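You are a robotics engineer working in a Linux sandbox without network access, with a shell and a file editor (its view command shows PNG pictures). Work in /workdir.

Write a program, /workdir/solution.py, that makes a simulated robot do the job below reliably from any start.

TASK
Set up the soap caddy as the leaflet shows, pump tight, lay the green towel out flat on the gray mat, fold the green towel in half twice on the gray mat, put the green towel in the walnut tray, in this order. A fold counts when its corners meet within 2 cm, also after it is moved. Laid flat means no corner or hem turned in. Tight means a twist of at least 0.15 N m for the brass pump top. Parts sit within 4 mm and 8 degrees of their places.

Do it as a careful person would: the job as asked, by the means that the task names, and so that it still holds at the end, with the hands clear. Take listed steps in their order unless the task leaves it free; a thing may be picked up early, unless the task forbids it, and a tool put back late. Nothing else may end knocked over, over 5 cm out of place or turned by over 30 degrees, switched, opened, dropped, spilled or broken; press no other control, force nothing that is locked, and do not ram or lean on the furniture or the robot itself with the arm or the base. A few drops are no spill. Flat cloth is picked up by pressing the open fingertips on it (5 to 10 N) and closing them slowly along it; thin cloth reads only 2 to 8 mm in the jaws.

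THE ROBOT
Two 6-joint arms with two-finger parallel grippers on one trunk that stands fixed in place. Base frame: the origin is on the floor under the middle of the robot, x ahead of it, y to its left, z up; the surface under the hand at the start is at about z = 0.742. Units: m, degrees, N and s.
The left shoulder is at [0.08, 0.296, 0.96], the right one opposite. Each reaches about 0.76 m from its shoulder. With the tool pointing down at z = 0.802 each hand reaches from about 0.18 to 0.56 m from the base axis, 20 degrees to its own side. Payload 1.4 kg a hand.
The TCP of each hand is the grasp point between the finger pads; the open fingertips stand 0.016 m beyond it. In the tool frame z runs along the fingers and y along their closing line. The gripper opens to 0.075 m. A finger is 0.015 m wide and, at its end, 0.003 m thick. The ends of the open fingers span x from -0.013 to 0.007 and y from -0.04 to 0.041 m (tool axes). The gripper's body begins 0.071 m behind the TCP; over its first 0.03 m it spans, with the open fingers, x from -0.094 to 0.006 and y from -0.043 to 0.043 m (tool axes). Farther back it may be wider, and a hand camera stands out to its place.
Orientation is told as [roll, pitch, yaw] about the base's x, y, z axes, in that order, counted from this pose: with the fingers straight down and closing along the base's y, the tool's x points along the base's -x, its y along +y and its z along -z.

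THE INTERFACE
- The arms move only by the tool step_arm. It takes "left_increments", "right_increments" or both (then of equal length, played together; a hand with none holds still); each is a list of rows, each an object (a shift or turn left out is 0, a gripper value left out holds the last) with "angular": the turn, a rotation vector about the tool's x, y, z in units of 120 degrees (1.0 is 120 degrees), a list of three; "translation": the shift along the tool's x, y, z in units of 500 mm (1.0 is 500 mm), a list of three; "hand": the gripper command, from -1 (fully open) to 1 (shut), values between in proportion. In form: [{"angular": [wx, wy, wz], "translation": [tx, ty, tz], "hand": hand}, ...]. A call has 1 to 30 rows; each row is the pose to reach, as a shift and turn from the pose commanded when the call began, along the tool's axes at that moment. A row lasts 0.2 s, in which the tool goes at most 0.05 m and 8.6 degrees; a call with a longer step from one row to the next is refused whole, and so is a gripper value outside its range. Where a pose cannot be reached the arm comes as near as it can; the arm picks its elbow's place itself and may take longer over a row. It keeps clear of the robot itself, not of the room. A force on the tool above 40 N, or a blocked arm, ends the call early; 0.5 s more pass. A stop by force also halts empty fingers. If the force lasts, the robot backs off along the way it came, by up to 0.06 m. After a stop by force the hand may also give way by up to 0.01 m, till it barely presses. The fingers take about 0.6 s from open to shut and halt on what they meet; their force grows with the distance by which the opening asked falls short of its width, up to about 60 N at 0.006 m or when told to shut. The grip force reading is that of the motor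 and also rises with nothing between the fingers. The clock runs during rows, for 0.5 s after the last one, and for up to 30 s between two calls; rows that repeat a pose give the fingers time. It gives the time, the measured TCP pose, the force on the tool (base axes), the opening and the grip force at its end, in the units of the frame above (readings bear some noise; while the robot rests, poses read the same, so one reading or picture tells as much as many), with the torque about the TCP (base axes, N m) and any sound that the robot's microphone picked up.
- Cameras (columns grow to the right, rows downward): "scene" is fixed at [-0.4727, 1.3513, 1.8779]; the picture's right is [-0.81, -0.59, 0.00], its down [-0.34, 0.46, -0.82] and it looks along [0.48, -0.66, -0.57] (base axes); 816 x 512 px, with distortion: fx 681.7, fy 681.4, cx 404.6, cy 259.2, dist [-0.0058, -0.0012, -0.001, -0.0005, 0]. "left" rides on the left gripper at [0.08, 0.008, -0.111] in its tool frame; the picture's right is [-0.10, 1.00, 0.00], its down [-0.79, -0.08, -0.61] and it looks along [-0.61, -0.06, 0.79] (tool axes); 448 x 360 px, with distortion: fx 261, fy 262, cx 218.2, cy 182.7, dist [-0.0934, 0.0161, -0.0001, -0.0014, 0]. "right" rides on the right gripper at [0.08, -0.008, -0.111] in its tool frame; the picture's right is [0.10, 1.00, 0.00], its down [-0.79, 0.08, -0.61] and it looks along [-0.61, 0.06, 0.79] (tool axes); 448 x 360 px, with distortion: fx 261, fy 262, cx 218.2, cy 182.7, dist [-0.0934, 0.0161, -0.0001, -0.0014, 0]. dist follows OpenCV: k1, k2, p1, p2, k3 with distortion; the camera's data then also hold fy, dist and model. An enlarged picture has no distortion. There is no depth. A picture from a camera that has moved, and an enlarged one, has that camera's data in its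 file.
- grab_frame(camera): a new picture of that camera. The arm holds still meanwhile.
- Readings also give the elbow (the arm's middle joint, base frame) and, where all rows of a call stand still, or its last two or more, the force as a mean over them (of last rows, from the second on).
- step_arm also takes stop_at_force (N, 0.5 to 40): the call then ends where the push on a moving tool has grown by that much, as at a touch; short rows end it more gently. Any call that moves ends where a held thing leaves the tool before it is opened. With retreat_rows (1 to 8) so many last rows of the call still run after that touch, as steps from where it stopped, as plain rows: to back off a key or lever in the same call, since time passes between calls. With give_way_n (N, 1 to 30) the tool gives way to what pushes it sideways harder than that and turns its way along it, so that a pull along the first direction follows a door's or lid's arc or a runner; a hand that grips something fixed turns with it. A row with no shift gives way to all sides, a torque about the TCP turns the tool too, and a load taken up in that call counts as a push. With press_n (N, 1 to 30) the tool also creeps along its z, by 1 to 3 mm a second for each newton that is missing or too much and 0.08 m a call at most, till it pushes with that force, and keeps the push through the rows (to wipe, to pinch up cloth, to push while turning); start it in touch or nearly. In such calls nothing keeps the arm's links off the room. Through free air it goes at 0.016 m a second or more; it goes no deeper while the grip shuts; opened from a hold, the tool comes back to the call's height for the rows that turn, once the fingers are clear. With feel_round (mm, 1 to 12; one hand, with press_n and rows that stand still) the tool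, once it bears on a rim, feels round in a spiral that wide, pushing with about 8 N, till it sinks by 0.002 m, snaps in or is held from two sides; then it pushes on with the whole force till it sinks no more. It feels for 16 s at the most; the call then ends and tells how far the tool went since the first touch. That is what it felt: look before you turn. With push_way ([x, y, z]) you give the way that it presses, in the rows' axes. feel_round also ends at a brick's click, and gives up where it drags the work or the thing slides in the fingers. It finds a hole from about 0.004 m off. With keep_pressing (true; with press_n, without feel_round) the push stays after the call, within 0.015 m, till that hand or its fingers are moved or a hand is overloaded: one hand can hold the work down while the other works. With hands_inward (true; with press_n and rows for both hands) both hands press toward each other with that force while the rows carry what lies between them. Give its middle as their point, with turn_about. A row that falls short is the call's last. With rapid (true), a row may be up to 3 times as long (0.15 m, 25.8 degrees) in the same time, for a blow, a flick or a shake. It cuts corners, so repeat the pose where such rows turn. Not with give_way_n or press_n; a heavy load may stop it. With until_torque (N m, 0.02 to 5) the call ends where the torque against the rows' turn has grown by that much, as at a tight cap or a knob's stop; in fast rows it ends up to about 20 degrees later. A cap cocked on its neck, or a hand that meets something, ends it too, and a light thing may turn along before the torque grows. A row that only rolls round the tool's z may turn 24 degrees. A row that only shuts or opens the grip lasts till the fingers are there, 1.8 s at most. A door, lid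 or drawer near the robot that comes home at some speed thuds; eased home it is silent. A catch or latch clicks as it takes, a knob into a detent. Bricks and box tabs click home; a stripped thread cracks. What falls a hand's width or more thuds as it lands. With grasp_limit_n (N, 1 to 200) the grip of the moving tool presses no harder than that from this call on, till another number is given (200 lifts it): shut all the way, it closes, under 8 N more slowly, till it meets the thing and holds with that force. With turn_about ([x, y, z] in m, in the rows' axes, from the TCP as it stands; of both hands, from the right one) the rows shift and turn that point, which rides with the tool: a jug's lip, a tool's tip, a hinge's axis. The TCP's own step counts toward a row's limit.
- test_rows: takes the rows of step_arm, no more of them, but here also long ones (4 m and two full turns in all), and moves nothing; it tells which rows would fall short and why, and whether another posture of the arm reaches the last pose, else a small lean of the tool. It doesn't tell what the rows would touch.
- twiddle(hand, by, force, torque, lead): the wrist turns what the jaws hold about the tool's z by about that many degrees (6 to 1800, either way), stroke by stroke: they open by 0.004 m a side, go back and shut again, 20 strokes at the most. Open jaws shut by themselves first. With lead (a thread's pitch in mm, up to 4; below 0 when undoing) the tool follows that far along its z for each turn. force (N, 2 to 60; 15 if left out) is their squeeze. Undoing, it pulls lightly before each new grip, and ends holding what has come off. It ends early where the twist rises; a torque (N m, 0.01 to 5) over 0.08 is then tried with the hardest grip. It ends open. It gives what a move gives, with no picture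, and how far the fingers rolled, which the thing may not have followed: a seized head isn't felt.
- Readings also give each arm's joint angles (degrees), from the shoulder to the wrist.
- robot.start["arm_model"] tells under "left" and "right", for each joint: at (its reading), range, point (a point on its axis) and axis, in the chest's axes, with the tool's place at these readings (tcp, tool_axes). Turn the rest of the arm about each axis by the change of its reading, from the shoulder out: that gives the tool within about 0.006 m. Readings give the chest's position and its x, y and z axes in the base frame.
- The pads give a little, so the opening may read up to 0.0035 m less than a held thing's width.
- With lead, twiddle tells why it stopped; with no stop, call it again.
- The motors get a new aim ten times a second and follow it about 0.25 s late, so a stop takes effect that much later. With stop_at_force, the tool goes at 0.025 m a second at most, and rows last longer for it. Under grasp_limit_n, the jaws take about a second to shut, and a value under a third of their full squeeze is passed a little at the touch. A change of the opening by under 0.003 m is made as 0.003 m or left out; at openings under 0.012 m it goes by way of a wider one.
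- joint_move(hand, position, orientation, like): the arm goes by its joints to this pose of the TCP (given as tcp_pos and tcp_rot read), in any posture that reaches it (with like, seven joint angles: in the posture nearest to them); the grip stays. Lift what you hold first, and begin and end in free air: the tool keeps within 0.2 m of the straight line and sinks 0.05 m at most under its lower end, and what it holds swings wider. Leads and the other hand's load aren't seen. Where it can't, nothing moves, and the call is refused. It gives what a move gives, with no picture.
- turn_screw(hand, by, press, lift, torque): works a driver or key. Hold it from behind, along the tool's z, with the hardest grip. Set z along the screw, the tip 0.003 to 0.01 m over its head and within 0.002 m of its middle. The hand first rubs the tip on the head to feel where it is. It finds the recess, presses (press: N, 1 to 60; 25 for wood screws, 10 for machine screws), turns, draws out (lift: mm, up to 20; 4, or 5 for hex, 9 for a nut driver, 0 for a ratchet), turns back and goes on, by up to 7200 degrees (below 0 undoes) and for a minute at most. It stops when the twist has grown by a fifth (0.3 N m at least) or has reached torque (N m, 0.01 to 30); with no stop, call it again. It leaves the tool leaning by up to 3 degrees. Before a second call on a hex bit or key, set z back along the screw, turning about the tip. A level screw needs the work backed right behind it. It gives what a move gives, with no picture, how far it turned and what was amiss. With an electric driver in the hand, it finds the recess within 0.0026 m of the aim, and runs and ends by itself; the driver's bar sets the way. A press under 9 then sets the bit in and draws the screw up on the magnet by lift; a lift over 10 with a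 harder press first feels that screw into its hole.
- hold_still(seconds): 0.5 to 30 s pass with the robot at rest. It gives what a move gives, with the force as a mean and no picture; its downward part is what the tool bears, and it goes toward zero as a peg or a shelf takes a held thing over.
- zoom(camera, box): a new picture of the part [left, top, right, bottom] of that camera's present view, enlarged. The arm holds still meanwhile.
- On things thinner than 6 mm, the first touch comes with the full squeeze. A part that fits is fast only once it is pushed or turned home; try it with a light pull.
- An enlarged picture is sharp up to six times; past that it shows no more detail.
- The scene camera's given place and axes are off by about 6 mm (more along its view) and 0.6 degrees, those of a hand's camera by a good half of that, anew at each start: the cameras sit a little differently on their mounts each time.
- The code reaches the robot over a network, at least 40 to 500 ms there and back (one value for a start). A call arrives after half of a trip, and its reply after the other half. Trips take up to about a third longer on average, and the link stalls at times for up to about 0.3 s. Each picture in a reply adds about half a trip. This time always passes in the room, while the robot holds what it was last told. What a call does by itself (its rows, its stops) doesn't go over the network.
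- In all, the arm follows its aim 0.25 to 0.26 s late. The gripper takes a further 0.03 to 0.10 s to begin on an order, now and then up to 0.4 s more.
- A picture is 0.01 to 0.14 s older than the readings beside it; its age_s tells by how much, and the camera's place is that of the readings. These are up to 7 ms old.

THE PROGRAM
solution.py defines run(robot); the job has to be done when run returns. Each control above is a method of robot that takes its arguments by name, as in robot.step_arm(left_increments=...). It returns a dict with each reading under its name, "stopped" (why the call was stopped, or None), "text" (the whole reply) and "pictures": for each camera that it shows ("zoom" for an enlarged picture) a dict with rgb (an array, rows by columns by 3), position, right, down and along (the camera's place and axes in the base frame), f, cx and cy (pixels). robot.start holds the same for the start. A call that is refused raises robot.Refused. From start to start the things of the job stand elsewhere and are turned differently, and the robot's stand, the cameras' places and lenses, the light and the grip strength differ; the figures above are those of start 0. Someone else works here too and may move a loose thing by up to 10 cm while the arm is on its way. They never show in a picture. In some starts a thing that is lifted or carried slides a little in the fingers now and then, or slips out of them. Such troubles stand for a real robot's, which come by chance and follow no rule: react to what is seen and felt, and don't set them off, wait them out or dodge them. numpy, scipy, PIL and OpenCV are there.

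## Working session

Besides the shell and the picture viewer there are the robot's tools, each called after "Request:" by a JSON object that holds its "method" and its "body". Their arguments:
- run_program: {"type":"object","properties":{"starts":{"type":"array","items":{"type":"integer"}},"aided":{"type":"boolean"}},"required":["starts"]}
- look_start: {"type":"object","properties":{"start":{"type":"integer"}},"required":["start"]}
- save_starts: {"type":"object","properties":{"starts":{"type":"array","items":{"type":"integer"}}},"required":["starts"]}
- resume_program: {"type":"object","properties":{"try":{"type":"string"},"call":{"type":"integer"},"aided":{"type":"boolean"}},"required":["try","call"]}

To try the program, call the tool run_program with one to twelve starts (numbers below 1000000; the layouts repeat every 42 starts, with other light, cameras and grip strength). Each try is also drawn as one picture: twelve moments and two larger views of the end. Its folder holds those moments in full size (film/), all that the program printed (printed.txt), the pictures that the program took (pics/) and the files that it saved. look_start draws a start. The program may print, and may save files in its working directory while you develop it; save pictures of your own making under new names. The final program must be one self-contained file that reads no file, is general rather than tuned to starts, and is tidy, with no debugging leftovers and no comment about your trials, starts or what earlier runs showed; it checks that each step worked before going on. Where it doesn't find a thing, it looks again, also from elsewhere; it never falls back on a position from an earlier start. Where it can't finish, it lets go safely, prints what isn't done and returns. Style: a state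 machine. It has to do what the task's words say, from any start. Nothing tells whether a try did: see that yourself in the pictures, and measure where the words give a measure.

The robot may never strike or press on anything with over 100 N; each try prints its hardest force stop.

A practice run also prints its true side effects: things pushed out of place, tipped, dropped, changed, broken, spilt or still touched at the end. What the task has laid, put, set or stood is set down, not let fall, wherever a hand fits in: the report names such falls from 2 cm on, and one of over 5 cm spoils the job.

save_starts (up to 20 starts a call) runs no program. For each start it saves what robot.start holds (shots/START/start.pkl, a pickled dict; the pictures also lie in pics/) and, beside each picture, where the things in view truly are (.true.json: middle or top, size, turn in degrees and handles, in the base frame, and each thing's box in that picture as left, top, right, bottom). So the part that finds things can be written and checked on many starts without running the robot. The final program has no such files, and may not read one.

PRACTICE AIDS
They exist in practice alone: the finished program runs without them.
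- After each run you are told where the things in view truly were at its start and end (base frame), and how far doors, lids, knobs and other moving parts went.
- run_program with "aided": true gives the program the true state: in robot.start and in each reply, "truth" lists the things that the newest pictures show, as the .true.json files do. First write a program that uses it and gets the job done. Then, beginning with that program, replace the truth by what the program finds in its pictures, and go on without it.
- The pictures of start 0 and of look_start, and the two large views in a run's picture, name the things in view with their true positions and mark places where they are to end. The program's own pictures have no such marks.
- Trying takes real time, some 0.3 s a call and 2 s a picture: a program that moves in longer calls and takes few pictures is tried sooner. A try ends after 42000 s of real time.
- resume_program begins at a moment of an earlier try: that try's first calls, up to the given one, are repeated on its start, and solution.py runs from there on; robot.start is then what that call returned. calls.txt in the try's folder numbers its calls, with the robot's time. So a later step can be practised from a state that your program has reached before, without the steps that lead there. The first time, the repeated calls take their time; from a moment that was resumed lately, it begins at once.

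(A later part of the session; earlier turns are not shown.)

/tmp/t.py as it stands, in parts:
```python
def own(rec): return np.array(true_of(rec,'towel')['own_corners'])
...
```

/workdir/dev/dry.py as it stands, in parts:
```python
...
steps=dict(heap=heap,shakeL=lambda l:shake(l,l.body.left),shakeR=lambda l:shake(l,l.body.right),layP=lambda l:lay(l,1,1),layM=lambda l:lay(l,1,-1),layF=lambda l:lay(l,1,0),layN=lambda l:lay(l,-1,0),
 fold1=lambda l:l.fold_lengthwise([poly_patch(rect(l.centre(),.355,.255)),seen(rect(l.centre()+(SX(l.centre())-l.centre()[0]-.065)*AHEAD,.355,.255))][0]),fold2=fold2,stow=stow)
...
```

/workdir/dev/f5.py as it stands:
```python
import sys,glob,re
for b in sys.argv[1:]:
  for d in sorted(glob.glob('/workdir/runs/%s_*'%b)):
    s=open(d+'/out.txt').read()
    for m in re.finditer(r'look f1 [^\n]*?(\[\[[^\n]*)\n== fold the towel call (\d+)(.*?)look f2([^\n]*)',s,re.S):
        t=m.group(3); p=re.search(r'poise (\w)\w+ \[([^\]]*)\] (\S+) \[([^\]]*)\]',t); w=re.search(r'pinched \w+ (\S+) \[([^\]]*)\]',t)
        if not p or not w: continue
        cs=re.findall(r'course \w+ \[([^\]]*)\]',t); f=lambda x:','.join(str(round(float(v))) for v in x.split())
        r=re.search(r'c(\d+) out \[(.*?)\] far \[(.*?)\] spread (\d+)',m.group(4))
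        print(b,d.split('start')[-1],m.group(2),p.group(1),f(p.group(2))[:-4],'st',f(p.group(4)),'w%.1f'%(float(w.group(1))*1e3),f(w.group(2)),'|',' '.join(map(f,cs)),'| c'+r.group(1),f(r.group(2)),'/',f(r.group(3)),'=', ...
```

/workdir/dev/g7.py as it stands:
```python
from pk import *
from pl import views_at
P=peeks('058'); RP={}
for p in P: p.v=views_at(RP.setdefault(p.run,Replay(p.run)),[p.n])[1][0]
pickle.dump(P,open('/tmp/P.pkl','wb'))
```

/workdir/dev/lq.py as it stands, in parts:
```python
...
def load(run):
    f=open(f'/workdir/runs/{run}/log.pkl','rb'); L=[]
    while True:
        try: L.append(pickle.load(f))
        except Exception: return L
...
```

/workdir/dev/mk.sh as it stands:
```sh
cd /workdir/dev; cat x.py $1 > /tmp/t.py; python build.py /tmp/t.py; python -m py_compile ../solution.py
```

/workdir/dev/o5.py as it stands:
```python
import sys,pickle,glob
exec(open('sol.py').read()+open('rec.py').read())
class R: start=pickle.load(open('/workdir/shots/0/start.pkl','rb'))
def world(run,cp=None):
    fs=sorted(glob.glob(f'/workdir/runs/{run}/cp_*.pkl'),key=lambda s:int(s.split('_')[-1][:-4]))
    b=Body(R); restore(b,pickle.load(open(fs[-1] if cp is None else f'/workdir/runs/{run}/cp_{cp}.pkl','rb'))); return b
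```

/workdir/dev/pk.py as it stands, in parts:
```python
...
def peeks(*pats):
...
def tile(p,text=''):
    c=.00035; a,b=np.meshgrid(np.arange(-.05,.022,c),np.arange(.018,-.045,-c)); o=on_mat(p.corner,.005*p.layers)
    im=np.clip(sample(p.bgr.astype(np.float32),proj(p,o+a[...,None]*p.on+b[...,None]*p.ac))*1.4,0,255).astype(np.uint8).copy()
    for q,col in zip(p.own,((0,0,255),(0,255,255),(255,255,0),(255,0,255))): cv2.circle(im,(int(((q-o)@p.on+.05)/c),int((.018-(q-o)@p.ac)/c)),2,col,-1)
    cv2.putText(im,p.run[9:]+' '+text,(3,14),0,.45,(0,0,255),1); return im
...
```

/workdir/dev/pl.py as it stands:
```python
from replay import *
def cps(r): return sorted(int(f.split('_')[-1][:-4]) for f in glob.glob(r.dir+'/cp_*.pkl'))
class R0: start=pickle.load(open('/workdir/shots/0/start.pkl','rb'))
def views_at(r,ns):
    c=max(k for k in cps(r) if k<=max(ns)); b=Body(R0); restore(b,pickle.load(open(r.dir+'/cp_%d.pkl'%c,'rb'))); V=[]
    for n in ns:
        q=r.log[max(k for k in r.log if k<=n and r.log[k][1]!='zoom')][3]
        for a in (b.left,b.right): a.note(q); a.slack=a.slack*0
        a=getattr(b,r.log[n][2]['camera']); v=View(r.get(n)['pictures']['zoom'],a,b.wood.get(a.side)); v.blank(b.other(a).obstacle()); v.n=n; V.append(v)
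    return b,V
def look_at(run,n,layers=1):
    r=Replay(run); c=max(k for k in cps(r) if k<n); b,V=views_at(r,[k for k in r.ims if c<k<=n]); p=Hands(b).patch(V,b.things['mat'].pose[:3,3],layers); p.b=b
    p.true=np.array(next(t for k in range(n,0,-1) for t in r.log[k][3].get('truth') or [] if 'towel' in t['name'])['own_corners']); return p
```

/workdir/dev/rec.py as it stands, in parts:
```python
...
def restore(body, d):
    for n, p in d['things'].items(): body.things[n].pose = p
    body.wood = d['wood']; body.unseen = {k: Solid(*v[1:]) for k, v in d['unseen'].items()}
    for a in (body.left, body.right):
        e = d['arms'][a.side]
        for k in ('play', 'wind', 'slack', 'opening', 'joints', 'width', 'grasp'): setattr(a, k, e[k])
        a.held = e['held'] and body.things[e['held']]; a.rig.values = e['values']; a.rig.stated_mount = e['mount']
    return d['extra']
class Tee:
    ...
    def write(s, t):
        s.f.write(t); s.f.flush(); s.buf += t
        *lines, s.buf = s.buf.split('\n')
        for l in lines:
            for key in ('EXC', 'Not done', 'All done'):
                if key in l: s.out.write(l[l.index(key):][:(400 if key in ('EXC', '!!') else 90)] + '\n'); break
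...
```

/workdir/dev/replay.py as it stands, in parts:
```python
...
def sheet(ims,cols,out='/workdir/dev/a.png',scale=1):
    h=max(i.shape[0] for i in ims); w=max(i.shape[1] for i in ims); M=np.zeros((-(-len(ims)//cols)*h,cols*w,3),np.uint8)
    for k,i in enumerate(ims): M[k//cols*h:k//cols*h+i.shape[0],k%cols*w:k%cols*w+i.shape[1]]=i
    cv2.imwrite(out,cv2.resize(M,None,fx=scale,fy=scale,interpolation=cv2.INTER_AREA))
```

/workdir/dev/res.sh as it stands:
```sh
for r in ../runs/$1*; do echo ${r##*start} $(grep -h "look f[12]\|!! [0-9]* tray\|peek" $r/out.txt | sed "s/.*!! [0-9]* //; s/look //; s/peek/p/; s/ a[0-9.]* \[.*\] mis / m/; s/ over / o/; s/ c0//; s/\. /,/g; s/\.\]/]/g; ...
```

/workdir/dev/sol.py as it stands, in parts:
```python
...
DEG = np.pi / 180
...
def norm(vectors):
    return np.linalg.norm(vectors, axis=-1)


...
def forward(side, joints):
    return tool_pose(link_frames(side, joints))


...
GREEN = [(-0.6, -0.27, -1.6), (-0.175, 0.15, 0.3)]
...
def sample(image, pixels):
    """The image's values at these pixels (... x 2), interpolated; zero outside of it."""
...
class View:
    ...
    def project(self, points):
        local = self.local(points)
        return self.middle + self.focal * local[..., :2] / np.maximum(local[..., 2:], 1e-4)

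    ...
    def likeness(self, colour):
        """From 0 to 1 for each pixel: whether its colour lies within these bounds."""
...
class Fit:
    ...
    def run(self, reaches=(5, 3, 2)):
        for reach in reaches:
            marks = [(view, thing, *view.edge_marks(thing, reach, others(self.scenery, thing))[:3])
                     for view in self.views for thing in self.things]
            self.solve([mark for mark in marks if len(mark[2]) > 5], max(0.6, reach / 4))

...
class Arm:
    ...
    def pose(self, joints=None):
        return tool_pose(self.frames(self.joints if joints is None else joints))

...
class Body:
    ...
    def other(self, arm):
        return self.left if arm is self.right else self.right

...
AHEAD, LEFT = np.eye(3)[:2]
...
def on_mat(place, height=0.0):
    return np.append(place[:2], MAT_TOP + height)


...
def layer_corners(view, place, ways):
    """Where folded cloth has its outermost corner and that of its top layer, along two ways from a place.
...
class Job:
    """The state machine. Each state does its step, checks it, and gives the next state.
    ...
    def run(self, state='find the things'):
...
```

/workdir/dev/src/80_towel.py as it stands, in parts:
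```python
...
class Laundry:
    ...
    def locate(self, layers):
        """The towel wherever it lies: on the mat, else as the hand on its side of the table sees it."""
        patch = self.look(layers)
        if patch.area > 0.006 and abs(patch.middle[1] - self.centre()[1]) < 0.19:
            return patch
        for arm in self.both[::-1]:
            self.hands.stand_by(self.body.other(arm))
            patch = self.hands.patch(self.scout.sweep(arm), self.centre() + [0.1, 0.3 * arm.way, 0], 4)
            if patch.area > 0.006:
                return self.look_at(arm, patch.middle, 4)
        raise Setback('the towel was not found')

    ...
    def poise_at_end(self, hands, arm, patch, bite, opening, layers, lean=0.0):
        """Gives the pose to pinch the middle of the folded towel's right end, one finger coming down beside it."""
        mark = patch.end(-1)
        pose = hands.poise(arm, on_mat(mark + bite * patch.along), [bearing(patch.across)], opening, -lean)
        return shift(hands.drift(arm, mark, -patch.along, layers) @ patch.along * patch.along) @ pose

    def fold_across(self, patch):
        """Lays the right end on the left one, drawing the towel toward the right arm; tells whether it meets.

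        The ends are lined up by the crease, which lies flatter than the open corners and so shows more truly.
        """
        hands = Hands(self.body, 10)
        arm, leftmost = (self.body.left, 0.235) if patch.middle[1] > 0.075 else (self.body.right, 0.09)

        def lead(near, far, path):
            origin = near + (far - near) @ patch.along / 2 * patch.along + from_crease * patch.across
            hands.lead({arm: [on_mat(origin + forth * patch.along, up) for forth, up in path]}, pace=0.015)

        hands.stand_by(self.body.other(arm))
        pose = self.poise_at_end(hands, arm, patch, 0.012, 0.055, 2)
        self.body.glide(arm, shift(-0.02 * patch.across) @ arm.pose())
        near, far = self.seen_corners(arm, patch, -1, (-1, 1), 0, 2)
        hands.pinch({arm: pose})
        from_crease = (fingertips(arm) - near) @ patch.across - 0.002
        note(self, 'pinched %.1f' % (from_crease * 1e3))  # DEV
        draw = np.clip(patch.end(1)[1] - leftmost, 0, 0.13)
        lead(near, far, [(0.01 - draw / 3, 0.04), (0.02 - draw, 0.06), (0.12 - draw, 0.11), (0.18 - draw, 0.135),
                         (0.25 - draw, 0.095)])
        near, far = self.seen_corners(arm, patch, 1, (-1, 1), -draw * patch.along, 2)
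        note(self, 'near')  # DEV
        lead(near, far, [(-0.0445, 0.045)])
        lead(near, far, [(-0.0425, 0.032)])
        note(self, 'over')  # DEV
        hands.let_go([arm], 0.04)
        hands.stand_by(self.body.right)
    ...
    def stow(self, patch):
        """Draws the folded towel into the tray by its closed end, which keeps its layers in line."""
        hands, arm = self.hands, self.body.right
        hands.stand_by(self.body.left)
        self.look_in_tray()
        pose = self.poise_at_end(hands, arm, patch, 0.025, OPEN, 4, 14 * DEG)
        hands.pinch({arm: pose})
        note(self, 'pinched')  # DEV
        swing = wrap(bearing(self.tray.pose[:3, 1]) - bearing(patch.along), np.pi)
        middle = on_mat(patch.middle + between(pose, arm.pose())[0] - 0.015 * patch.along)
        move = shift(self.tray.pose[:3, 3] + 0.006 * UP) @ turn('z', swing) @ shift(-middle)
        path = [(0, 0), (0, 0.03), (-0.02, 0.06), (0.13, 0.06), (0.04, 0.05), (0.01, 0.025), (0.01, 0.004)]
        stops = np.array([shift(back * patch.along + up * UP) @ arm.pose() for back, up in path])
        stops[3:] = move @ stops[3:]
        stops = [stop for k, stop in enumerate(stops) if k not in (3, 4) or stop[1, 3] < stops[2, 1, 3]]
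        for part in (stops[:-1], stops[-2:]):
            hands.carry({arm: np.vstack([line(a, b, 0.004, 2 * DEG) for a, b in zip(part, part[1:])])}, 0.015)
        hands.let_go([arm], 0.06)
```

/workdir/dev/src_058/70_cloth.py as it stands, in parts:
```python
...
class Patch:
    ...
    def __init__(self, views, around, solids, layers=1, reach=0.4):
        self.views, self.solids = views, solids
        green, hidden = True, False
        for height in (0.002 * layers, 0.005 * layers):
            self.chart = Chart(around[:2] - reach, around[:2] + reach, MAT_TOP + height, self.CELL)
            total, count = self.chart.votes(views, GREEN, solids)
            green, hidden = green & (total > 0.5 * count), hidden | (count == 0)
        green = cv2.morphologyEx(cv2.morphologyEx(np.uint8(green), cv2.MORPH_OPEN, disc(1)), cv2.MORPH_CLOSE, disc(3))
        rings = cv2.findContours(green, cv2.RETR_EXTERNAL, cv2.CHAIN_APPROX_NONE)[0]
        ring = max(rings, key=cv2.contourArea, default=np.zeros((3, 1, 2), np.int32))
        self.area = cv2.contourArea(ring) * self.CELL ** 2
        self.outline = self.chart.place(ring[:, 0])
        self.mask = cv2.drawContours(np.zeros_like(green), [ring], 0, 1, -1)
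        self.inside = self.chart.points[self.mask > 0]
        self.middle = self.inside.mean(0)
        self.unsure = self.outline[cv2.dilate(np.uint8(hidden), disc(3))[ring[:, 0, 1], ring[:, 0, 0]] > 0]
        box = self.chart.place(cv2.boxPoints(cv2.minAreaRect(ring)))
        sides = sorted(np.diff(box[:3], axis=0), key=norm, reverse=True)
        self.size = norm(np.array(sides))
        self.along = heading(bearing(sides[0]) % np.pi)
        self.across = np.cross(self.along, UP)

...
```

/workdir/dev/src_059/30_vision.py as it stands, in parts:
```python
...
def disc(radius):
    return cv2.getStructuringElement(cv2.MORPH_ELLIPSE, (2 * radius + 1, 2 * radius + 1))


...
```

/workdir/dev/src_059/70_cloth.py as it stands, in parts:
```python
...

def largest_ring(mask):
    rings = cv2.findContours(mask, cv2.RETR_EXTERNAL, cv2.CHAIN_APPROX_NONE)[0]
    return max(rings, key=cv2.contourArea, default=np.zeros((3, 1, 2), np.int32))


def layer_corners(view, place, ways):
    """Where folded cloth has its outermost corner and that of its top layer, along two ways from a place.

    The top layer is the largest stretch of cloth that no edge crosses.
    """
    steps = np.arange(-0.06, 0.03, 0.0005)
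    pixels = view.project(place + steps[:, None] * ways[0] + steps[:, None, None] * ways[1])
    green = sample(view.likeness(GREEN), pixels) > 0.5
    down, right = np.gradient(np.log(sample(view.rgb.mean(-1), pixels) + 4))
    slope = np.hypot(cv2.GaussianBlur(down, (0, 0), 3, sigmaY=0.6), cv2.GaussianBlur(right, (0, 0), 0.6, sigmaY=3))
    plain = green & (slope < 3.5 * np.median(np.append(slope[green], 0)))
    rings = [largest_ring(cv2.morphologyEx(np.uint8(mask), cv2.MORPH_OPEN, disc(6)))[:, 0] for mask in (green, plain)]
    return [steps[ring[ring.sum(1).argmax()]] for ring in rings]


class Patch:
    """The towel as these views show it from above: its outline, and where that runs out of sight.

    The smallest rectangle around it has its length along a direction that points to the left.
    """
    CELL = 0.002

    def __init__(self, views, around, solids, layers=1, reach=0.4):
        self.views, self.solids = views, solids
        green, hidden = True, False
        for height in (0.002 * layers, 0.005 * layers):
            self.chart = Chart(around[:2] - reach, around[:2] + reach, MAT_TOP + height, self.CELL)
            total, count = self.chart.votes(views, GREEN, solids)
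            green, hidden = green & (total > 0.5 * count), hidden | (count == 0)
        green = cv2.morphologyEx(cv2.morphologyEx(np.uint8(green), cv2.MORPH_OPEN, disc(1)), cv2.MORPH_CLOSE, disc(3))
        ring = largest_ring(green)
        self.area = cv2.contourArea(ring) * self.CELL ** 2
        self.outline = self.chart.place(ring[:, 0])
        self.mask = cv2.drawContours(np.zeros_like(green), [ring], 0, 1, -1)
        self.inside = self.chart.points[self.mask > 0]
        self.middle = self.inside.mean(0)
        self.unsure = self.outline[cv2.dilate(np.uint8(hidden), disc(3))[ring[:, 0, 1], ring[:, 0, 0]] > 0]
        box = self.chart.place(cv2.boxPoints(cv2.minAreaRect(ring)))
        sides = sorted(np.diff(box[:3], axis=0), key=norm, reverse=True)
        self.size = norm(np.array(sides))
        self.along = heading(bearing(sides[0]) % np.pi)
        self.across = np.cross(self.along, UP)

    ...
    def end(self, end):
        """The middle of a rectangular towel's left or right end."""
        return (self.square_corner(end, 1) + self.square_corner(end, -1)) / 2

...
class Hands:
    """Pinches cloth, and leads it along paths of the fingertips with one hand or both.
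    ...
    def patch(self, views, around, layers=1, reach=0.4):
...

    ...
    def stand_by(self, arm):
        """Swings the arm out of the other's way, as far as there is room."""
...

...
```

View /workdir/dev/a.png

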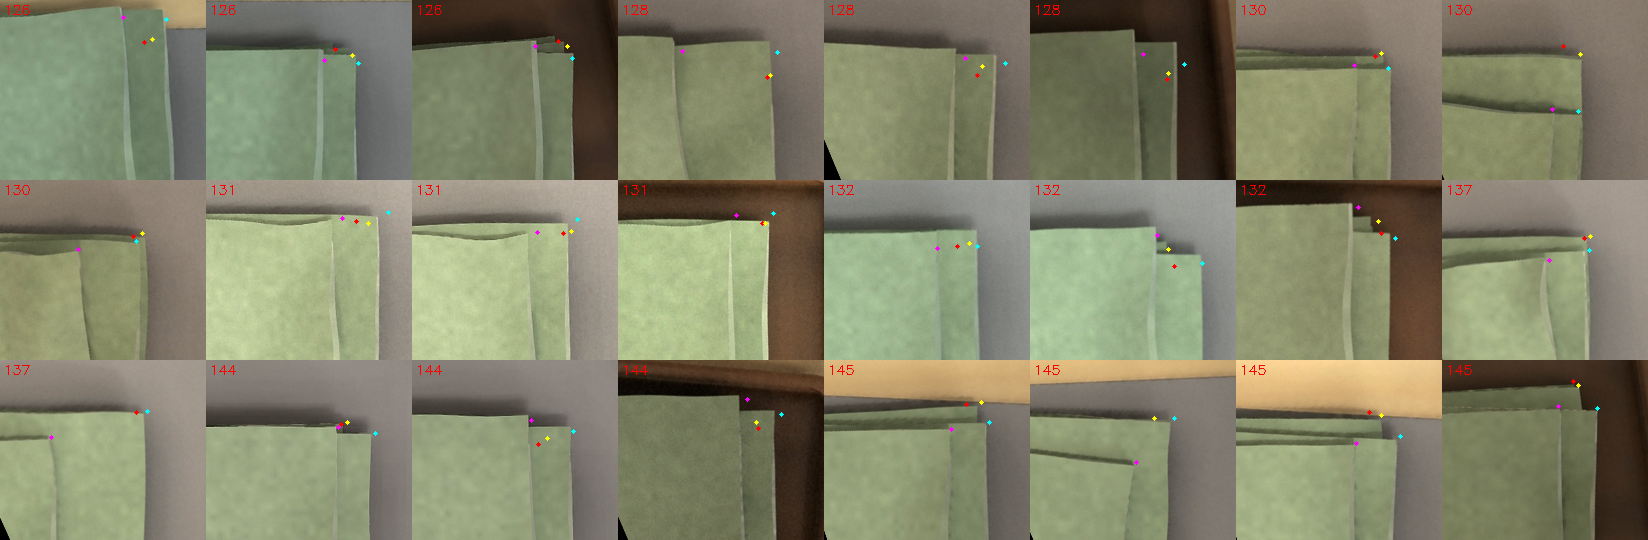

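```bash
cd /workdir/dev; cp -r src src_060; cat > /tmp/e.py <<'E'
T='/workdir/dev/src/80_towel.py'; C='/workdir/dev/src/70_cloth.py'
s=open(C).read()
old=s[s.index("    plain = green & (slope"):s.index("class Patch:")]
new='''    plain = green & (slope < 3.5 * np.median(np.append(slope[green], 0)))
    corners = []
    for mask in (green, plain):
        labels = cv2.connectedComponents(cv2.morphologyEx(np.uint8(mask), cv2.MORPH_OPEN, disc(6)))[1]
        inmost = labels == np.bincount(labels[:40, :40].ravel(), minlength=2)[1:].argmax() + 1
        row, column = np.unravel_index((inmost + steps + steps[:, None]).argmax(), inmost.shape)
        corners.append(steps[[column, row]])
    return corners


'''
s=s.replace(old,new).replace("The top layer is the largest stretch of cloth that no edge crosses.","The top layer is the inmost stretch of cloth that no edge crosses.")
s=s.replace('''def largest_ring(mask):
    rings = cv2.findContours(mask, cv2.RETR_EXTERNAL, cv2.CHAIN_APPROX_NONE)[0]
    return max(rings, key=cv2.contourArea, default=np.zeros((3, 1, 2), np.int32))


''','').replace("        ring = largest_ring(green)\n","""        rings = cv2.findContours(green, cv2.RETR_EXTERNAL, cv2.CHAIN_APPROX_NONE)[0]
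        ring = max(rings, key=cv2.contourArea, default=np.zeros((3, 1, 2), np.int32))
""")
open(C,'w').write(s)
s=open(T).read()
s=s.replace("""        hands = Hands(self.body, 10)
        arm, leftmost = (self.body.left, 0.235) if patch.middle[1] > 0.075 else (self.body.right, 0.09)
""","""        hands, arm = Hands(self.body, 10), self.body.right
""").replace("hands.stand_by(self.body.other(arm))\n        pose = self.poise_at_end(hands, arm, patch, 0.012, 0.055, 2)","hands.stand_by(self.body.left)\n        pose = self.poise_at_end(hands, arm, patch, 0.012, 0.055, 2, 5 * DEG)")
s=s.replace("draw = np.clip(patch.end(1)[1] - leftmost, 0, 0.13)","draw = max(patch.end(1)[1] - max(self.mat.pose[1, 3], 0.09), 0)")
s=s.replace("(0.02 - draw, 0.06), (0.12 - draw, 0.11)","(0.04 - draw, 0.1), (0.12 - draw, 0.12)")
open(T,'w').write(s)
E
python /tmp/e.py; python build.py lib; cat > pk2.py <<'E'
from pk import *
E=[]
for p in peeks(*sys.argv[1:]):
    v=view_of(p) if 'view_of' in globals() else None
E
grep -n "layer_corners" *.py | grep -v "^sol" | head; sed -n 1,200p dry.py | grep -n "def \|argv" | head -20; sed -n '/^class View/,/def shows/p' src/30_vision.py
```

```text
dry.py:3:note=peek=lambda *a:None; layer_corners=lambda v,c,w:print('slant',round(np.arccos(unit(v.eye-c)[2])/DEG)) or np.zeros((2,2))
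g8.py:3:for L in (2,4): print([(round(norm(o)*1e3),round((norm(o-u)-cdist(p.own[:,:2],p.own[:,:2]).max())*1e3)) for p in P if p.layers==L for o,u in [layer_corners(p.v,on_mat(p.corner,.005*L),(p.on,p.ac))]])
4:def poly_patch(P):
6:    def votes(s,views,colour,solids=()):
9:def rect(c,l,w): return [c+[sx*w/2,sy*l/2,0] for sx,sy in ((1,1),(1,-1),(-1,-1),(-1,1))]
10:def drive(s,paths,**k):
14:def send(s,**k):
21:def make(mx,my):
28:def seen(P): p=poly_patch(P); Hands.patch=lambda *a:p; return p
29:def shake(l,arm):
32:def lay(l,way,ang):
36:def heap(l):
38:def stow(l): c=l.centre(); p=seen(rect(np.array([SX(c),c[1]+.08-DR(c),.742]),.18,.13)); l.stow(p); l.corners_meet(l.body.right,p,1,l.tray.centre()+[.065,.09,0],4)
41:def fold2(l):
47:        if len(sys.argv)>1 and n not in sys.argv: continue
52:            if len(sys.argv)>1: print(m,n,o.getvalue().replace('\n',' ').replace('course ','').replace('. ',' ').replace('  ',' '))
class View:
    """One picture of a hand's camera, with the best knowledge of where it was taken from."""
    SLACK = np.array([0.003, 0.002, 0.002, 0.003, 0.003, 0.003])

    def __init__(self, picture, arm, usual_wood=None):
        rig = arm.rig
        self.rig, self.opening = rig, arm.width
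        self.rgb = blur(np.asarray(picture['rgb'], np.float32), 0.7)
        self.focal, self.middle = picture['f'], np.array([picture['cx'], picture['cy']]) - 0.5
        self.joints = backward(rig.side, stated_camera(picture) @ inverse(rig.stated_mount))
        self.play, self.slack = arm.play, arm.slack
        self.update()
        self.free = self.beside_gripper()
        self.hue = np.log(blur(self.rgb, 0.8) + 4) @ HUE.T
        self.wood = self.table_colour(usual_wood)
        self.cache = {}

    def update(self):
        self.basis = self.rig.basis(self.joints, self.play)
        frames = link_frames(self.rig.side, self.joints + self.basis @ self.rig.values[:Rig.OWN] + self.slack)
        self.pivots, self.axes = joint_axes(frames)
        self.tool = tool_pose(frames)
        self.camera = self.tool @ self.rig.mount()
        self.eye = self.camera[:3, 3]

    def coarse(self):
        """The same view in a third of its size."""
        small = copy.copy(self)
        small.rgb, small.hue, small.free = (blur(image, 1.0)[::3, ::3] for image in (self.rgb, self.hue, self.free))
        small.focal, small.middle, small.cache = self.focal / 3, self.middle / 3, {}
        return small

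    def local(self, points):
        return (points - self.eye) @ self.camera[:3, :3]

    def project(self, points):
        local = self.local(points)
        return self.middle + self.focal * local[..., :2] / np.maximum(local[..., 2:], 1e-4)

    def rays(self, pixels):
        flat = (np.asarray(pixels, float) - self.middle) / self.focal
        return unit(flat @ self.camera[:3, :2].T + self.camera[:3, 2])

    def on_level(self, pixels, height):
        rays = self.rays(pixels)
        return self.eye + rays * ((height - self.eye[2]) / np.minimum(rays[..., 2:], -1e-6))

    def beside_gripper(self):
        """1 where the picture shows the room, 0 at its border and where it shows the hand itself."""
        free = np.zeros(self.rgb.shape[:2], np.uint8)
        free[1:-1, 1:-1] = 1
        palm = block((0.1, 0.1 + self.opening / 3, 0.03), 0.001, -0.094) - [0.044, 0, 0]
        fingers = finger_points(self.opening).reshape(2, -1, 3)
        hulls = [palm] + [f[f[:, 0] > -0.05] for f in fingers] + [f[f[:, 2] < -0.027] for f in fingers]
        for points in hulls:
            pixels = np.round(self.project(apply(self.tool, points))).astype(np.int32)
            cv2.fillConvexPoly(free, cv2.convexHull(pixels), 0)
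        margin = 0.011 if self.rig.values.any() else 0.04
        return cv2.erode(free, disc(int(self.focal * margin) + 1)).astype(np.float32)

    def blank(self, balls):
        """Leaves out the part of the picture that these balls cover."""
        for centre, radius, depth in zip(balls.centres, balls.radii, self.local(balls.centres)[:, 2]):
            if depth > 0.5 * norm(centre - self.eye):
                size = self.focal * (radius + 0.008) * norm(centre - self.eye) / depth ** 2
                cv2.circle(self.free, np.round(self.project(centre)).astype(int).tolist(), int(size), 0, -1)

    def table_colour(self, usual):
        """Colour of the table's wood in this picture; the usual one where little of it shows."""
        rows, columns = np.mgrid[0:self.rgb.shape[0]:4, 0:self.rgb.shape[1]:4]
        spots = self.on_level(np.stack([columns, rows], -1), TABLE)
        hue = self.hue[rows, columns]
        wood = (self.free[rows, columns] > 0) & (spots[..., 0] > 0.3) & (spots[..., 0] < 0.85)
        wood &= (np.abs(spots[..., 1]) < 0.7) & (hue[..., 1] > 0.21) & (hue[..., 1] < 0.48)
        wood &= (hue[..., 0] > 0.05) & (hue[..., 0] < 0.26) & (hue[..., 2] > 4.35)
        if wood.sum() > 400:
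            return np.median(hue[wood], 0)
        return np.array([0.16, 0.33, 4.9], np.float32) if usual is None else usual

    def likeness(self, colour):
        """From 0 to 1 for each pixel: whether its colour lies within these bounds."""
        key = np.asarray(colour).tobytes()
        if key not in self.cache:
            hue = self.hue - self.wood
            inside = np.minimum(hue - colour[0], colour[1] - hue) / [0.02, 0.04, 0.15]
            self.cache[key] = np.clip(inside.min(-1) + 0.5, 0, 1).astype(np.float32)
        return self.cache[key]

    def edge_field(self):
        """Strength and direction of the picture's edges, as a vector of the doubled angle."""
        if 'edges' not in self.cache:
            tones = np.log(blur(self.rgb, 1.4) + 15) @ OPPONENT.T
            across, down = cv2.Sobel(tones, cv2.CV_32F, 1, 0), cv2.Sobel(tones, cv2.CV_32F, 0, 1)
            xx, yy, xy = (across ** 2).sum(-1), (down ** 2).sum(-1), (across * down).sum(-1)
            self.cache['edges'] = np.stack([xx - yy, 2 * xy], -1) / (xx + yy + 0.04)[..., None]
        return self.cache['edges']

    def in_sight(self, points, solids):
        seen = np.ones(points.shape[:-1], bool)
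        for solid in solids:
            seen &= ~solid.hides(self.eye, points)
        return seen

    def shows(self, points, solids=()):
```

```bash
cd /workdir/dev; export OMP_NUM_THREADS=1; cat g8.py; sed -n 36,60p dry.py; sed -i "s/peeks('058')/peeks('058','059','060')/" g7.py g8.py; python g8.py 2>&1 | tail -2 | sed 's/, /,/g' | cut -c1-1200
```

```text
from pk import *
P=pickle.load(open('/tmp/P.pkl','rb'))
for L in (2,4): print([(round(norm(o)*1e3),round((norm(o-u)-cdist(p.own[:,:2],p.own[:,:2]).max())*1e3)) for p in P if p.layers==L for o,u in [layer_corners(p.v,on_mat(p.corner,.005*L),(p.on,p.ac))]])
def heap(l):
    c=l.centre(); l.trail(l.take_heap(seen(rect(c+[.23,-.42,0],.2,.14)),0))
def stow(l): c=l.centre(); p=seen(rect(np.array([SX(c),c[1]+.08-DR(c),.742]),.18,.13)); l.stow(p); l.corners_meet(l.body.right,p,1,l.tray.centre()+[.065,.09,0],4)
SX=lambda c:c[0]+.05-np.clip(c[0]+.05-.42,0,.11)
DR=lambda c:np.clip(.178+c[1]-(.24 if c[1]>.075 else .09),0,.13)
def fold2(l):
    c=l.centre(); m=np.array([SX(c),c[1],.742]); p=poly_patch(rect(m,.355,.128)); seen(rect(m-DR(c)*LEFT,.355,.128)); l.fold_across(p)
steps=dict(heap=heap,shakeL=lambda l:shake(l,l.body.left),shakeR=lambda l:shake(l,l.body.right),layP=lambda l:lay(l,1,1),layM=lambda l:lay(l,1,-1),layF=lambda l:lay(l,1,0),layN=lambda l:lay(l,-1,0),
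 fold1=lambda l:l.fold_lengthwise([poly_patch(rect(l.centre(),.355,.255)),seen(rect(l.centre()+(SX(l.centre())-l.centre()[0]-.065)*AHEAD,.355,.255))][0]),fold2=fold2,stow=stow)
for m in [(.355,.155),(.355,-.045),(.405,-.095),(.455,.155),(.455,-.045),(.505,.005),(.455,.055),(.355,.105),(.355,.055)]:
    for n,f in steps.items():
        if len(sys.argv)>1 and n not in sys.argv: continue
        b,l=make(*m); o=io.StringIO()
        try:
            with contextlib.redirect_stdout(o):
                seen(rect(l.centre(),.3,.2)); l.look(); f(l); l.look()
            if len(sys.argv)>1: print(m,n,o.getvalue().replace('\n',' ').replace('course ','').replace('. ',' ').replace('  ',' '))
        except Setback as e: print(m,n,e,[(t.name,t.lineno) for t in traceback.extract_tb(e.__traceback__)[2:]])
[(4,-3),(1,5),(6,-2),(7,9),(1,2),(4,6),(6,3),(3,3),(16,-2),(5,7),(6,-4),(5,6),(6,-2),(4,5),(7,-2),(9,6),(6,2),(6,-1),(6,1),(5,7),(7,0),(7,5),(4,-3),(3,7),(4,1),(1,3)]
[(8,1),(1,1),(12,-3),(3,2),(5,2),(1,0),(9,2),(5,1),(11,3),(7,4),(5,-19),(1,-2),(16,1),(11,0),(9,1),(1,0),(9,0),(3,1),(11,0),(3,1),(3,0),(2,1),(8,0),(3,1)]
```

```bash
cd /workdir/dev; export OMP_NUM_THREADS=1; grep -l "P.pkl','wb" *.py; grep -h "P.pkl','wb" -B8 g*.py | cut -c1-250 | head -14; sed -i 's/^DR=.*/DR=lambda c:max(.178+c[1]-max(c[1]*1.1,.09),0)/' dry.py; sed -i 's/(.355,.105),(.355,.055)\]/(.355,.105),(.355,.055),(.455,.105)]/' dry.py; python dry.py fold2 stow | cut -c1-220
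```

```text
g7.py
from pk import *
from pl import views_at
P=peeks('058','059','060'); RP={}
for p in P: p.v=views_at(RP.setdefault(p.run,Replay(p.run)),[p.n])[1][0]
pickle.dump(P,open('/tmp/P.pkl','wb'))
(0.355, 0.155) fold2 poise right [420 -24.5 742 ] 0.1 [ 0 -0.] pinched right 0.004 [ 0 -0 0.] right [ 0 10.] right [ 0 30.] right [ 0 30.]slant 3 
(0.355, 0.155) stow poise right [420  -7.5 742 ] 0.1 [ 0 -0.] pinched right 0.004 [ 0 -0 0.] slant 3 
(0.355, -0.045) fold2 poise right [ 420 -205 742.] 0.0 [ 0 -0.] pinched right 0.004 [0 0 0.] right [0 0.] right [ 0 10.] right [ 0 10.]slant 3 
(0.355, -0.045) stow poise right [420 -71.5 742 ] 0.1 [ 0 -0.] pinched right 0.004 [0 0 0.] slant 3 
(0.405, -0.095) fold2 poise right [ 420 -250 742.] 0.0 [ 0 -0.] pinched right 0.004 [-0 0 -0.] right [0 0.] right [ 0 10.] right [ 0 10.]slant 3 
(0.405, -0.095) stow poise right [420 -71.5 742 ] 0.1 [ 0 -0.] pinched right 0.004 [0 0 0.] slant 3 
(0.455, 0.155) fold2 poise right [420 -24.5 742 ] 0.1 [ 0 -0.] pinched right 0.004 [ 0 -0 0.] right [ 0 10.] right [ 0 30.] right [ 0 30.]slant 3 
(0.455, 0.155) stow poise right [420  -7.5 742 ] 0.1 [ 0 -0.] pinched right 0.004 [ 0 -0 0.] slant 3 
(0.455, -0.045) fold2 poise right [ 420 -205 742.] 0.0 [ 0 -0.] pinched right 0.004 [0 0 0.] right [0 0.] right [ 0 10.] right [ 0 10.]slant 3 
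(0.455, -0.045) stow poise right [420 -71.5 742 ] 0.1 [ 0 -0.] pinched right 0.004 [0 0 0.] slant 3 
(0.505, 0.005) fold2 poise right [ 430 -160 742.] 0.0 [ 0 -0.] pinched right 0.004 [0 0 0.] right [0 0.] right [ 0 10.] right [ 0 10.]slant 3 
(0.505, 0.005) stow poise right [430 -71.5 742 ] 0.1 [ 0 -0.] pinched right 0.004 [0 0 0.] slant 3 
(0.455, 0.055) fold2 poise right [ 420 -115 742.] 0.1 [ 0 -0.] pinched right 0.004 [0 0 0.] right [0 0.] right [ 0 10.] right [ 0 10.]slant 3 
(0.455, 0.055) stow poise right [420 -71.5 742 ] 0.1 [ 0 -0.] pinched right 0.004 [0 0 0.] slant 3 
(0.355, 0.105) fold2 poise right [420 -70 742.] 0.1 [ 0 -0.] pinched right 0.004 [0 0 0.] right [0 0.] right [ 0 20.] right [ 0 20.]slant 3 
(0.355, 0.105) stow poise right [420 -57.6 742 ] 0.1 [ 0 -0.] pinched right 0.004 [0 0 0.] slant 3 
(0.355, 0.055) fold2 poise right [ 420 -115 742.] 0.1 [ 0 -0.] pinched right 0.004 [0 0 0.] right [0 0.] right [ 0 10.] right [ 0 10.]slant 3 
(0.355, 0.055) stow poise right [420 -71.5 742 ] 0.1 [ 0 -0.] pinched right 0.004 [0 0 0.] slant 3 
(0.455, 0.105) fold2 poise right [420 -70 742.] 0.1 [ 0 -0.] pinched right 0.004 [0 0 0.] right [0 0.] right [ 0 20.] right [ 0 20.]slant 3 
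(0.455, 0.105) stow poise right [420 -57.6 742 ] 0.1 [ 0 -0.] pinched right 0.004 [0 0 0.] slant 3 
```

```bash
cd /workdir/dev; export OMP_NUM_THREADS=1; cat > t_f2.py <<'E'
def job_at(rec):
    import glob,re
    S=os.getcwd().split('start')[-1]; c=rec.start['clock']; now=rec.start; best=[]
    for f in glob.glob('/workdir/runs/0[5-9]*_start%s/out.txt'%S):
        for m in re.finditer(r'== (look at the towel) call (\d+) t=(\d+)',open(f).read()):
            p=f[:-7]+'cp_%s.pkl'%m.group(2)
            if abs(int(m.group(3))-c)<60 and os.path.exists(p):
                d=pickle.load(open(p,'rb')); best.append((sum(norm(forward(s,d['arms'][s]['joints'])[:3,3]-now[s+'_tcp_pos']) for s in ('left','right')),p))
    e,p=min(best); print('from',p,e); d=pickle.load(open(p,'rb')); rec.n=d['n']
    rec.start=pickle.load(open('/workdir/shots/0/start.pkl','rb')); j=Job(rec); x=restore(j.body,d); j.folds,j.lays=x['folds'],x['lays']
    return j
def main(rec):
    j=job_at(rec); j.TOWEL_TRIES=2
    for k in ('shake the towel out','put the towel in the tray'): j.towel_states[k]=lambda:None
    j.run(j.LOOK)
E
sh mk.sh t_f2.py; for r in 060_start137:622 060_start145:382 060_start156:189 060_start128:281 060_start163:503 060_start130:460; do grep -B400 "fold the towel call ${r#*:} " ../runs/${r%:*}/out.txt | grep -o "== look at the towel call [0-9]*" | tail -1; done; (python g7.py && python g8.py | sed 's/, /,/g') > /tmp/g8.txt 2>&1 &
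```

```text
== look at the towel call 618
== look at the towel call 374
== look at the towel call 181
== look at the towel call 273
== look at the towel call 499
== look at the towel call 452
```

Request:
{"method": "resume_program", "body": {"try": "060_start156", "call": 181, "aided": true}}

```text
start 156: the program ran to its end; ended at 432 s after 29 calls; force stops 0; side effects: none; picture: runs/061_start156/film.png
truly, at the start (base frame, m): square soap bottle middle [0.461, 0.659, 0.785], turned -119.0 degrees; votive candle middle [0.306, 0.636, 0.765], turned -6.0 degrees; soap dish middle [0.315, 0.554, 0.749], turned 0.0 degrees; guest soap middle [0.308, 0.441, 0.751], turned -32.0 degrees; brass pump top middle [0.6, 0.509, 0.755], turned 55.0 degrees; green towel middle [0.595, -0.207, 0.757], its own corners [[0.562, -0.124, 0.746], [0.517, -0.233, 0.743], [0.583, -0.356, 0.743], [0.702, -0.163, 0.743]], 41% lying open; gray mat top [0.455, 0.155, 0.742], turned -90.0 degrees; walnut tray top [0.424, -0.212, 0.746], turned -92.0 degrees; walnut tray middle [0.424, -0.212, 0.751], turned -92.0 degrees; marble soap caddy middle [0.45, 0.46, 0.751], turned -90.0 degrees; pump stand middle [0.499, 0.583, 0.76], turned -90.0 degrees
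truly, at the end (base frame, m): square soap bottle middle [0.461, 0.659, 0.785], turned -119.0 degrees; votive candle middle [0.306, 0.636, 0.765], turned -6.0 degrees; soap dish middle [0.315, 0.554, 0.749], turned 0.0 degrees; guest soap middle [0.308, 0.441, 0.751], turned -32.0 degrees; brass pump top middle [0.6, 0.509, 0.755], turned 55.0 degrees; green towel middle [0.447, 0.064, 0.754], its own corners [[0.487, 0.156, 0.75], [0.51, 0.157, 0.75], [0.508, 0.149, 0.762], [0.491, 0.15, 0.745]], 28% lying open; gray mat top [0.455, 0.155, 0.742], turned -90.0 degrees; walnut tray top [0.424, -0.212, 0.746], turned -92.0 degrees; marble soap caddy middle [0.45, 0.46, 0.751], turned -90.0 degrees; walnut tray middle [0.424, -0.212, 0.751], turned -92.0 degrees; pump stand middle [0.499, 0.583, 0.76], turned -90.0 degrees
Not done: towel neatly in the tray
```

Request:
{"method": "resume_program", "body": {"try": "060_start128", "call": 273, "aided": true}}

```text
start 128: the program ran to its end; ended at 629 s after 29 calls; force stops 0; side effects: none; picture: runs/062_start128/film.png
truly, at the start (base frame, m): square soap bottle middle [0.558, 0.449, 0.785], turned -113.0 degrees; votive candle middle [0.386, 0.5, 0.765], turned 49.0 degrees; soap dish middle [0.296, 0.512, 0.749], turned -178.0 degrees; guest soap middle [0.265, 0.345, 0.751], turned 9.0 degrees; brass pump top middle [0.537, 0.58, 0.755], turned -14.0 degrees; green towel middle [0.565, -0.304, 0.76], its own corners [[0.577, -0.208, 0.743], [0.514, -0.298, 0.743], [0.47, -0.414, 0.761], [0.648, -0.229, 0.743]], 36% lying open; gray mat top [0.405, 0.055, 0.742], turned -90.0 degrees; walnut tray top [0.352, -0.334, 0.746], turned -107.0 degrees; marble soap caddy middle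 [0.4, 0.36, 0.751], turned -90.0 degrees; walnut tray middle [0.352, -0.334, 0.751], turned -107.0 degrees; pump stand middle [0.474, 0.529, 0.76], turned -98.0 degrees
truly, at the end (base frame, m): square soap bottle middle [0.558, 0.449, 0.785], turned -113.0 degrees; votive candle middle [0.386, 0.5, 0.765], turned 49.0 degrees; soap dish middle [0.296, 0.512, 0.749], turned -178.0 degrees; guest soap middle [0.265, 0.345, 0.751], turned 9.0 degrees; brass pump top middle [0.537, 0.58, 0.755], turned -14.0 degrees; green towel middle [0.432, -0.004, 0.754], its own corners [[0.496, 0.062, 0.765], [0.496, 0.079, 0.745], [0.497, 0.079, 0.751], [0.496, 0.084, 0.758]], 27% lying open; gray mat top [0.405, 0.055, 0.742], turned -90.0 degrees; walnut tray top [0.352, -0.334, 0.746], turned -107.0 degrees; marble soap caddy middle [0.4, 0.36, 0.751], turned -90.0 degrees; walnut tray middle [0.352, -0.334, 0.751], turned -107.0 degrees; pump stand middle [0.474, 0.529, 0.76], turned -98.0 degrees; soap caddy leaflet middle [0.728, 0.231, 0.873], turned -96.0 degrees
Not done: towel neatly in the tray
```

```bash
cd /workdir/dev; python f5.py 061 062; sh res.sh 06[12]; cut -c1-900 /tmp/g8.txt
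```

```text
061 156 189 r 463,-11 st 0,-5 w7.0 3,8,1 | 0,20 0,30 0,30 | c0 -2,4,3,-5 / -8,-12,11,9 = 23
062 128 281 r 428,-114 st 0,0 w8.3 1,10,0 | 0,10 0,10 0,10 | c2 3,3,8,-14 / 0,1,-1,1 = 22
156 f1m7o-16[[-3,6],[7,12]] p[3,19]/8 f2m11o-22[-2,4,3,-5][-8,-12,11,9]=23
128 f1m7o-21[[2,4],[1,7]] p[5,-5]/20 f2m8o-51c2[3,3,8,-14][-0,1,-1,1]=22
[(4,-3),(1,5),(6,-2),(7,9),(1,2),(4,6),(6,3),(3,3),(16,-2),(5,7),(6,-4),(5,6),(6,-2),(4,5),(7,-2),(9,6),(6,2),(6,-1),(6,1),(5,7),(7,0),(7,5),(4,-3),(3,7),(4,1),(1,3),(6,-4),(10,1),(7,-4),(10,2),(6,-3),(1,0),(2,2),(1,3),(9,1),(3,1),(10,-4),(2,1),(5,-4),(3,1),(6,-3),(2,0),(5,0),(2,1),(4,-1),(1,2),(6,-3),(1,-1),(7,-5),(5,4),(7,-3),(1,1),(7,-3),(1,0),(7,-2),(1,2),(6,-2),(3,2),(4,-1),(1,1),(7,-3),(1,-2),(6,-1),(1,0),(4,-2),(4,3),(3,-1),(3,1),(4,-1),(7,3),(8,-1),(1,0),(5,1),(4,0),(6,-2),(2,0),(4,-1),(1,2),(1,2),(3,3),(5,0),(2,1),(7,-3),(1,0),(7,-5),(5,3),(6,-2),(4,1),(7,-5),(5,0),(4,-2),(7,1),(6,-5),(4,6),(6,-3),(7,2)]
[(8,1),(1,1),(12,-3),(3,2),(5,2),(1,0),(9,2),(5,1),(11,3),(7,4),(5,-19),(1,-2),(16,1),(11,0),(9,1),(1,0),(9,0),(3,1),(11,0),(3,1),(3,0),(2,1),(8,0),(3,1),(4,1),(4,0),(16,-19),(1,-5),(3,-4),(4,0),(14,2),(2,-3),(7,0),(4,0),(3,-150),(4,1),(4,3),(5,-1),(1,0),(18,-8),(13,-2),(15,0),(8,-2),(4,1),(10,-13),(1,0),(14,0),(1,2),(3,-3),(4,3),(10,0),(1,3),(3,-1),(4,-2),(4,1),(10,0),(4,1),(3,1),(1,-1),(12,0),(4,2),(4,2),(1,-100),(11,-11),(9,3),(4,2),(3,0),(6,-126),(5,-6),(8,-2),(1,-17),(10,1),(6,2),(14,-6),(18,-8),(3,-6)]
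```

```bash
cd /workdir/dev; export OMP_NUM_THREADS=1
cat > g8.py <<'E'
from pk import *
P=pickle.load(open('/tmp/P.pkl','rb')); T=[]; E=[]
for p in P:
    if p.layers<4: continue
    o,u=layer_corners(p.v,on_mat(p.corner,.02),(p.on,p.ac)); c=p.own@np.array([p.on,p.ac]).T; sp=cdist(c,c).max()
    if sp>.08: continue
    e=(norm(o-u)-norm(c[c.sum(1).argmax()]-c[3]))*1e3; E.append(e)
    if abs(e)>4 or norm(o-u)<.004: T.append(tile(p,'%.0f %.0f'%(norm(o-u)*1e3,sp*1e3)))
print(len(E),np.sort(E).round().astype(int).tolist()); sheet(T,8)
E
python g8.py
```

```text
73 [-19, -17, -13, -13, -11, -3, -3, -2, -1, -1, 0, 0, 0, 0, 0, 0, 0, 0, 0, 0, 0, 0, 0, 0, 0, 0, 0, 1, 1, 1, 1, 1, 1, 1, 1, 1, 1, 1, 1, 1, 1, 1, 1, 1, 1, 1, 1, 1, 1, 1, 1, 1, 2, 2, 2, 2, 2, 2, 2, 2, 2, 2, 3, 3, 3, 3, 3, 3, 3, 4, 5, 10, 16]
```

View /workdir/dev/a.png

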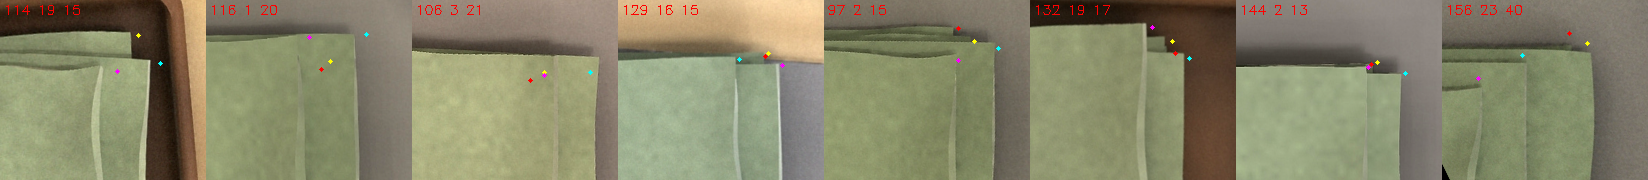

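```bash
cd /workdir/dev; export OMP_NUM_THREADS=1; cat > g9.py <<'E'
from pk import *
P=[p for p in pickle.load(open('/tmp/P.pkl','rb'))]
steps = np.arange(-0.06, 0.03, 0.0005); D=[]
for p in P:
    c=p.own@np.array([p.on,p.ac]).T; sp=cdist(c,c).max()
    if sp>.08: continue
    px=p.v.project(on_mat(p.corner,.005*p.layers)+steps[:,None]*p.on+steps[:,None,None]*p.ac)
    top=c[2:][c[2:,0].argmin()] if p.layers==4 else c[1]
    D.append((sample(p.v.likeness(GREEN),px)>.5,np.log(sample(p.v.rgb.mean(-1),px)+4),top,c,p.layers))
def lc(green,light,long,thr,r):
    down,right=np.gradient(light)
    slope=np.hypot(cv2.GaussianBlur(down,(0,0),long,sigmaY=.6),cv2.GaussianBlur(right,(0,0),.6,sigmaY=long))
    plain=green&(slope<thr*np.median(slope[green])); out=[]
    for mask in (green,plain):
        labels=cv2.connectedComponents(cv2.erode(np.uint8(mask),disc(r)))[1]
        inmost=labels==np.bincount(labels[:40,:40].ravel(),minlength=2)[1:].argmax()+1
        i,j=np.unravel_index((inmost+steps+steps[:,None]).argmax(),inmost.shape); out.append(steps[[j,i]]+r*.0005)
    return out
for long in (3,5,8):
  for thr in (2.8,3.2,3.6,4.2):
    for r in (4,6,9):
        E=np.sort([(norm(o-u)-norm(c[c.sum(1).argmax()]-top))*1e3 for g,l,top,c,L in D if L==4 for o,u in [lc(g,l,long,thr,r)]]).round().astype(int)
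        F=max(norm(o-u)*1e3 for g,l,top,c,L in D if L==2 for o,u in [lc(g,l,long,thr,r)])
        print(long,thr,r,E[:3],E[len(E)//2],E[-4:],round(F),end=' | ')
    print()
E
python g9.py
```

```text
3 2.8 4 [-19  -5  -3] 1 [3 4 4 9] 18 | 3 2.8 6 [-16  -4  -2] 1 [3 4 5 9] 18 | 3 2.8 9 [-16  -3  -2] 1 [4 5 5 9] 17 | 
3 3.2 4 [-19  -5  -4] 1 [3 4 4 9] 18 | 3 3.2 6 [-16  -4  -3] 1 [3 4 5 9] 18 | 3 3.2 9 [-16  -4  -3] 1 [4 5 5 9] 17 | 
3 3.6 4 [-19  -5  -4] 1 [3 4 4 9] 19 | 3 3.6 6 [-19 -16  -5] 1 [3 4 5 9] 18 | 3 3.6 9 [-16  -4  -3] 1 [4 5 5 9] 17 | 
3 4.2 4 [-20 -17 -16] 1 [3 4 4 9] 18 | 3 4.2 6 [-19 -16  -5] 1 [3 4 4 9] 18 | 3 4.2 9 [-19 -16  -4] 1 [4 5 5 9] 17 | 
5 2.8 4 [-16  -3  -2] 1 [ 4  4  4 11] 18 | 5 2.8 6 [-16  -3  -1] 1 [4 5 5 8] 18 | 5 2.8 9 [-16  -2  -2] 1 [ 5  5  5 10] 18 | 
5 3.2 4 [-19 -16  -4] 1 [ 4  4  4 11] 18 | 5 3.2 6 [-16  -3  -3] 1 [4 5 5 8] 18 | 5 3.2 9 [-16  -2  -1] 1 [ 4  5  5 10] 17 | 
5 3.6 4 [-19 -16  -4] 1 [ 4  4  4 10] 18 | 5 3.6 6 [-19 -16  -4] 1 [ 4  4  5 11] 18 | 5 3.6 9 [-19 -16  -2] 1 [ 4  5  5 10] 17 | 
5 4.2 4 [-19 -16  -4] 1 [ 4  4  4 10] 18 | 5 4.2 6 [-19 -16  -4] 1 [ 4  4  5 11] 18 | 5 4.2 9 [-19 -16  -3] 1 [ 4  5  5 10] 17 | 
8 2.8 4 [-19 -16  -3] 1 [4 4 5 8] 19 | 8 2.8 6 [-19 -16  -2] 1 [4 5 5 9] 19 | 8 2.8 9 [-16  -2  -2] 1 [ 5  5  6 10] 20 | 
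8 3.2 4 [-19 -16  -2] 1 [4 4 5 8] 19 | 8 3.2 6 [-19 -16  -3] 1 [4 5 5 9] 18 | 8 3.2 9 [-16  -2  -2] 1 [ 5  5  6 10] 20 | 
8 3.6 4 [-19 -16  -3] 1 [4 4 5 8] 18 | 8 3.6 6 [-19 -16  -3] 1 [ 4  5  5 13] 18 | 8 3.6 9 [-16  -2  -2] 1 [ 5  5  6 12] 20 | 
8 4.2 4 [-19 -16  -3] 1 [4 4 4 8] 18 | 8 4.2 6 [-19 -16  -2] 1 [4 4 5 8] 18 | 8 4.2 9 [-16  -5  -2] 1 [ 5  6  6 12] 19 | 
```

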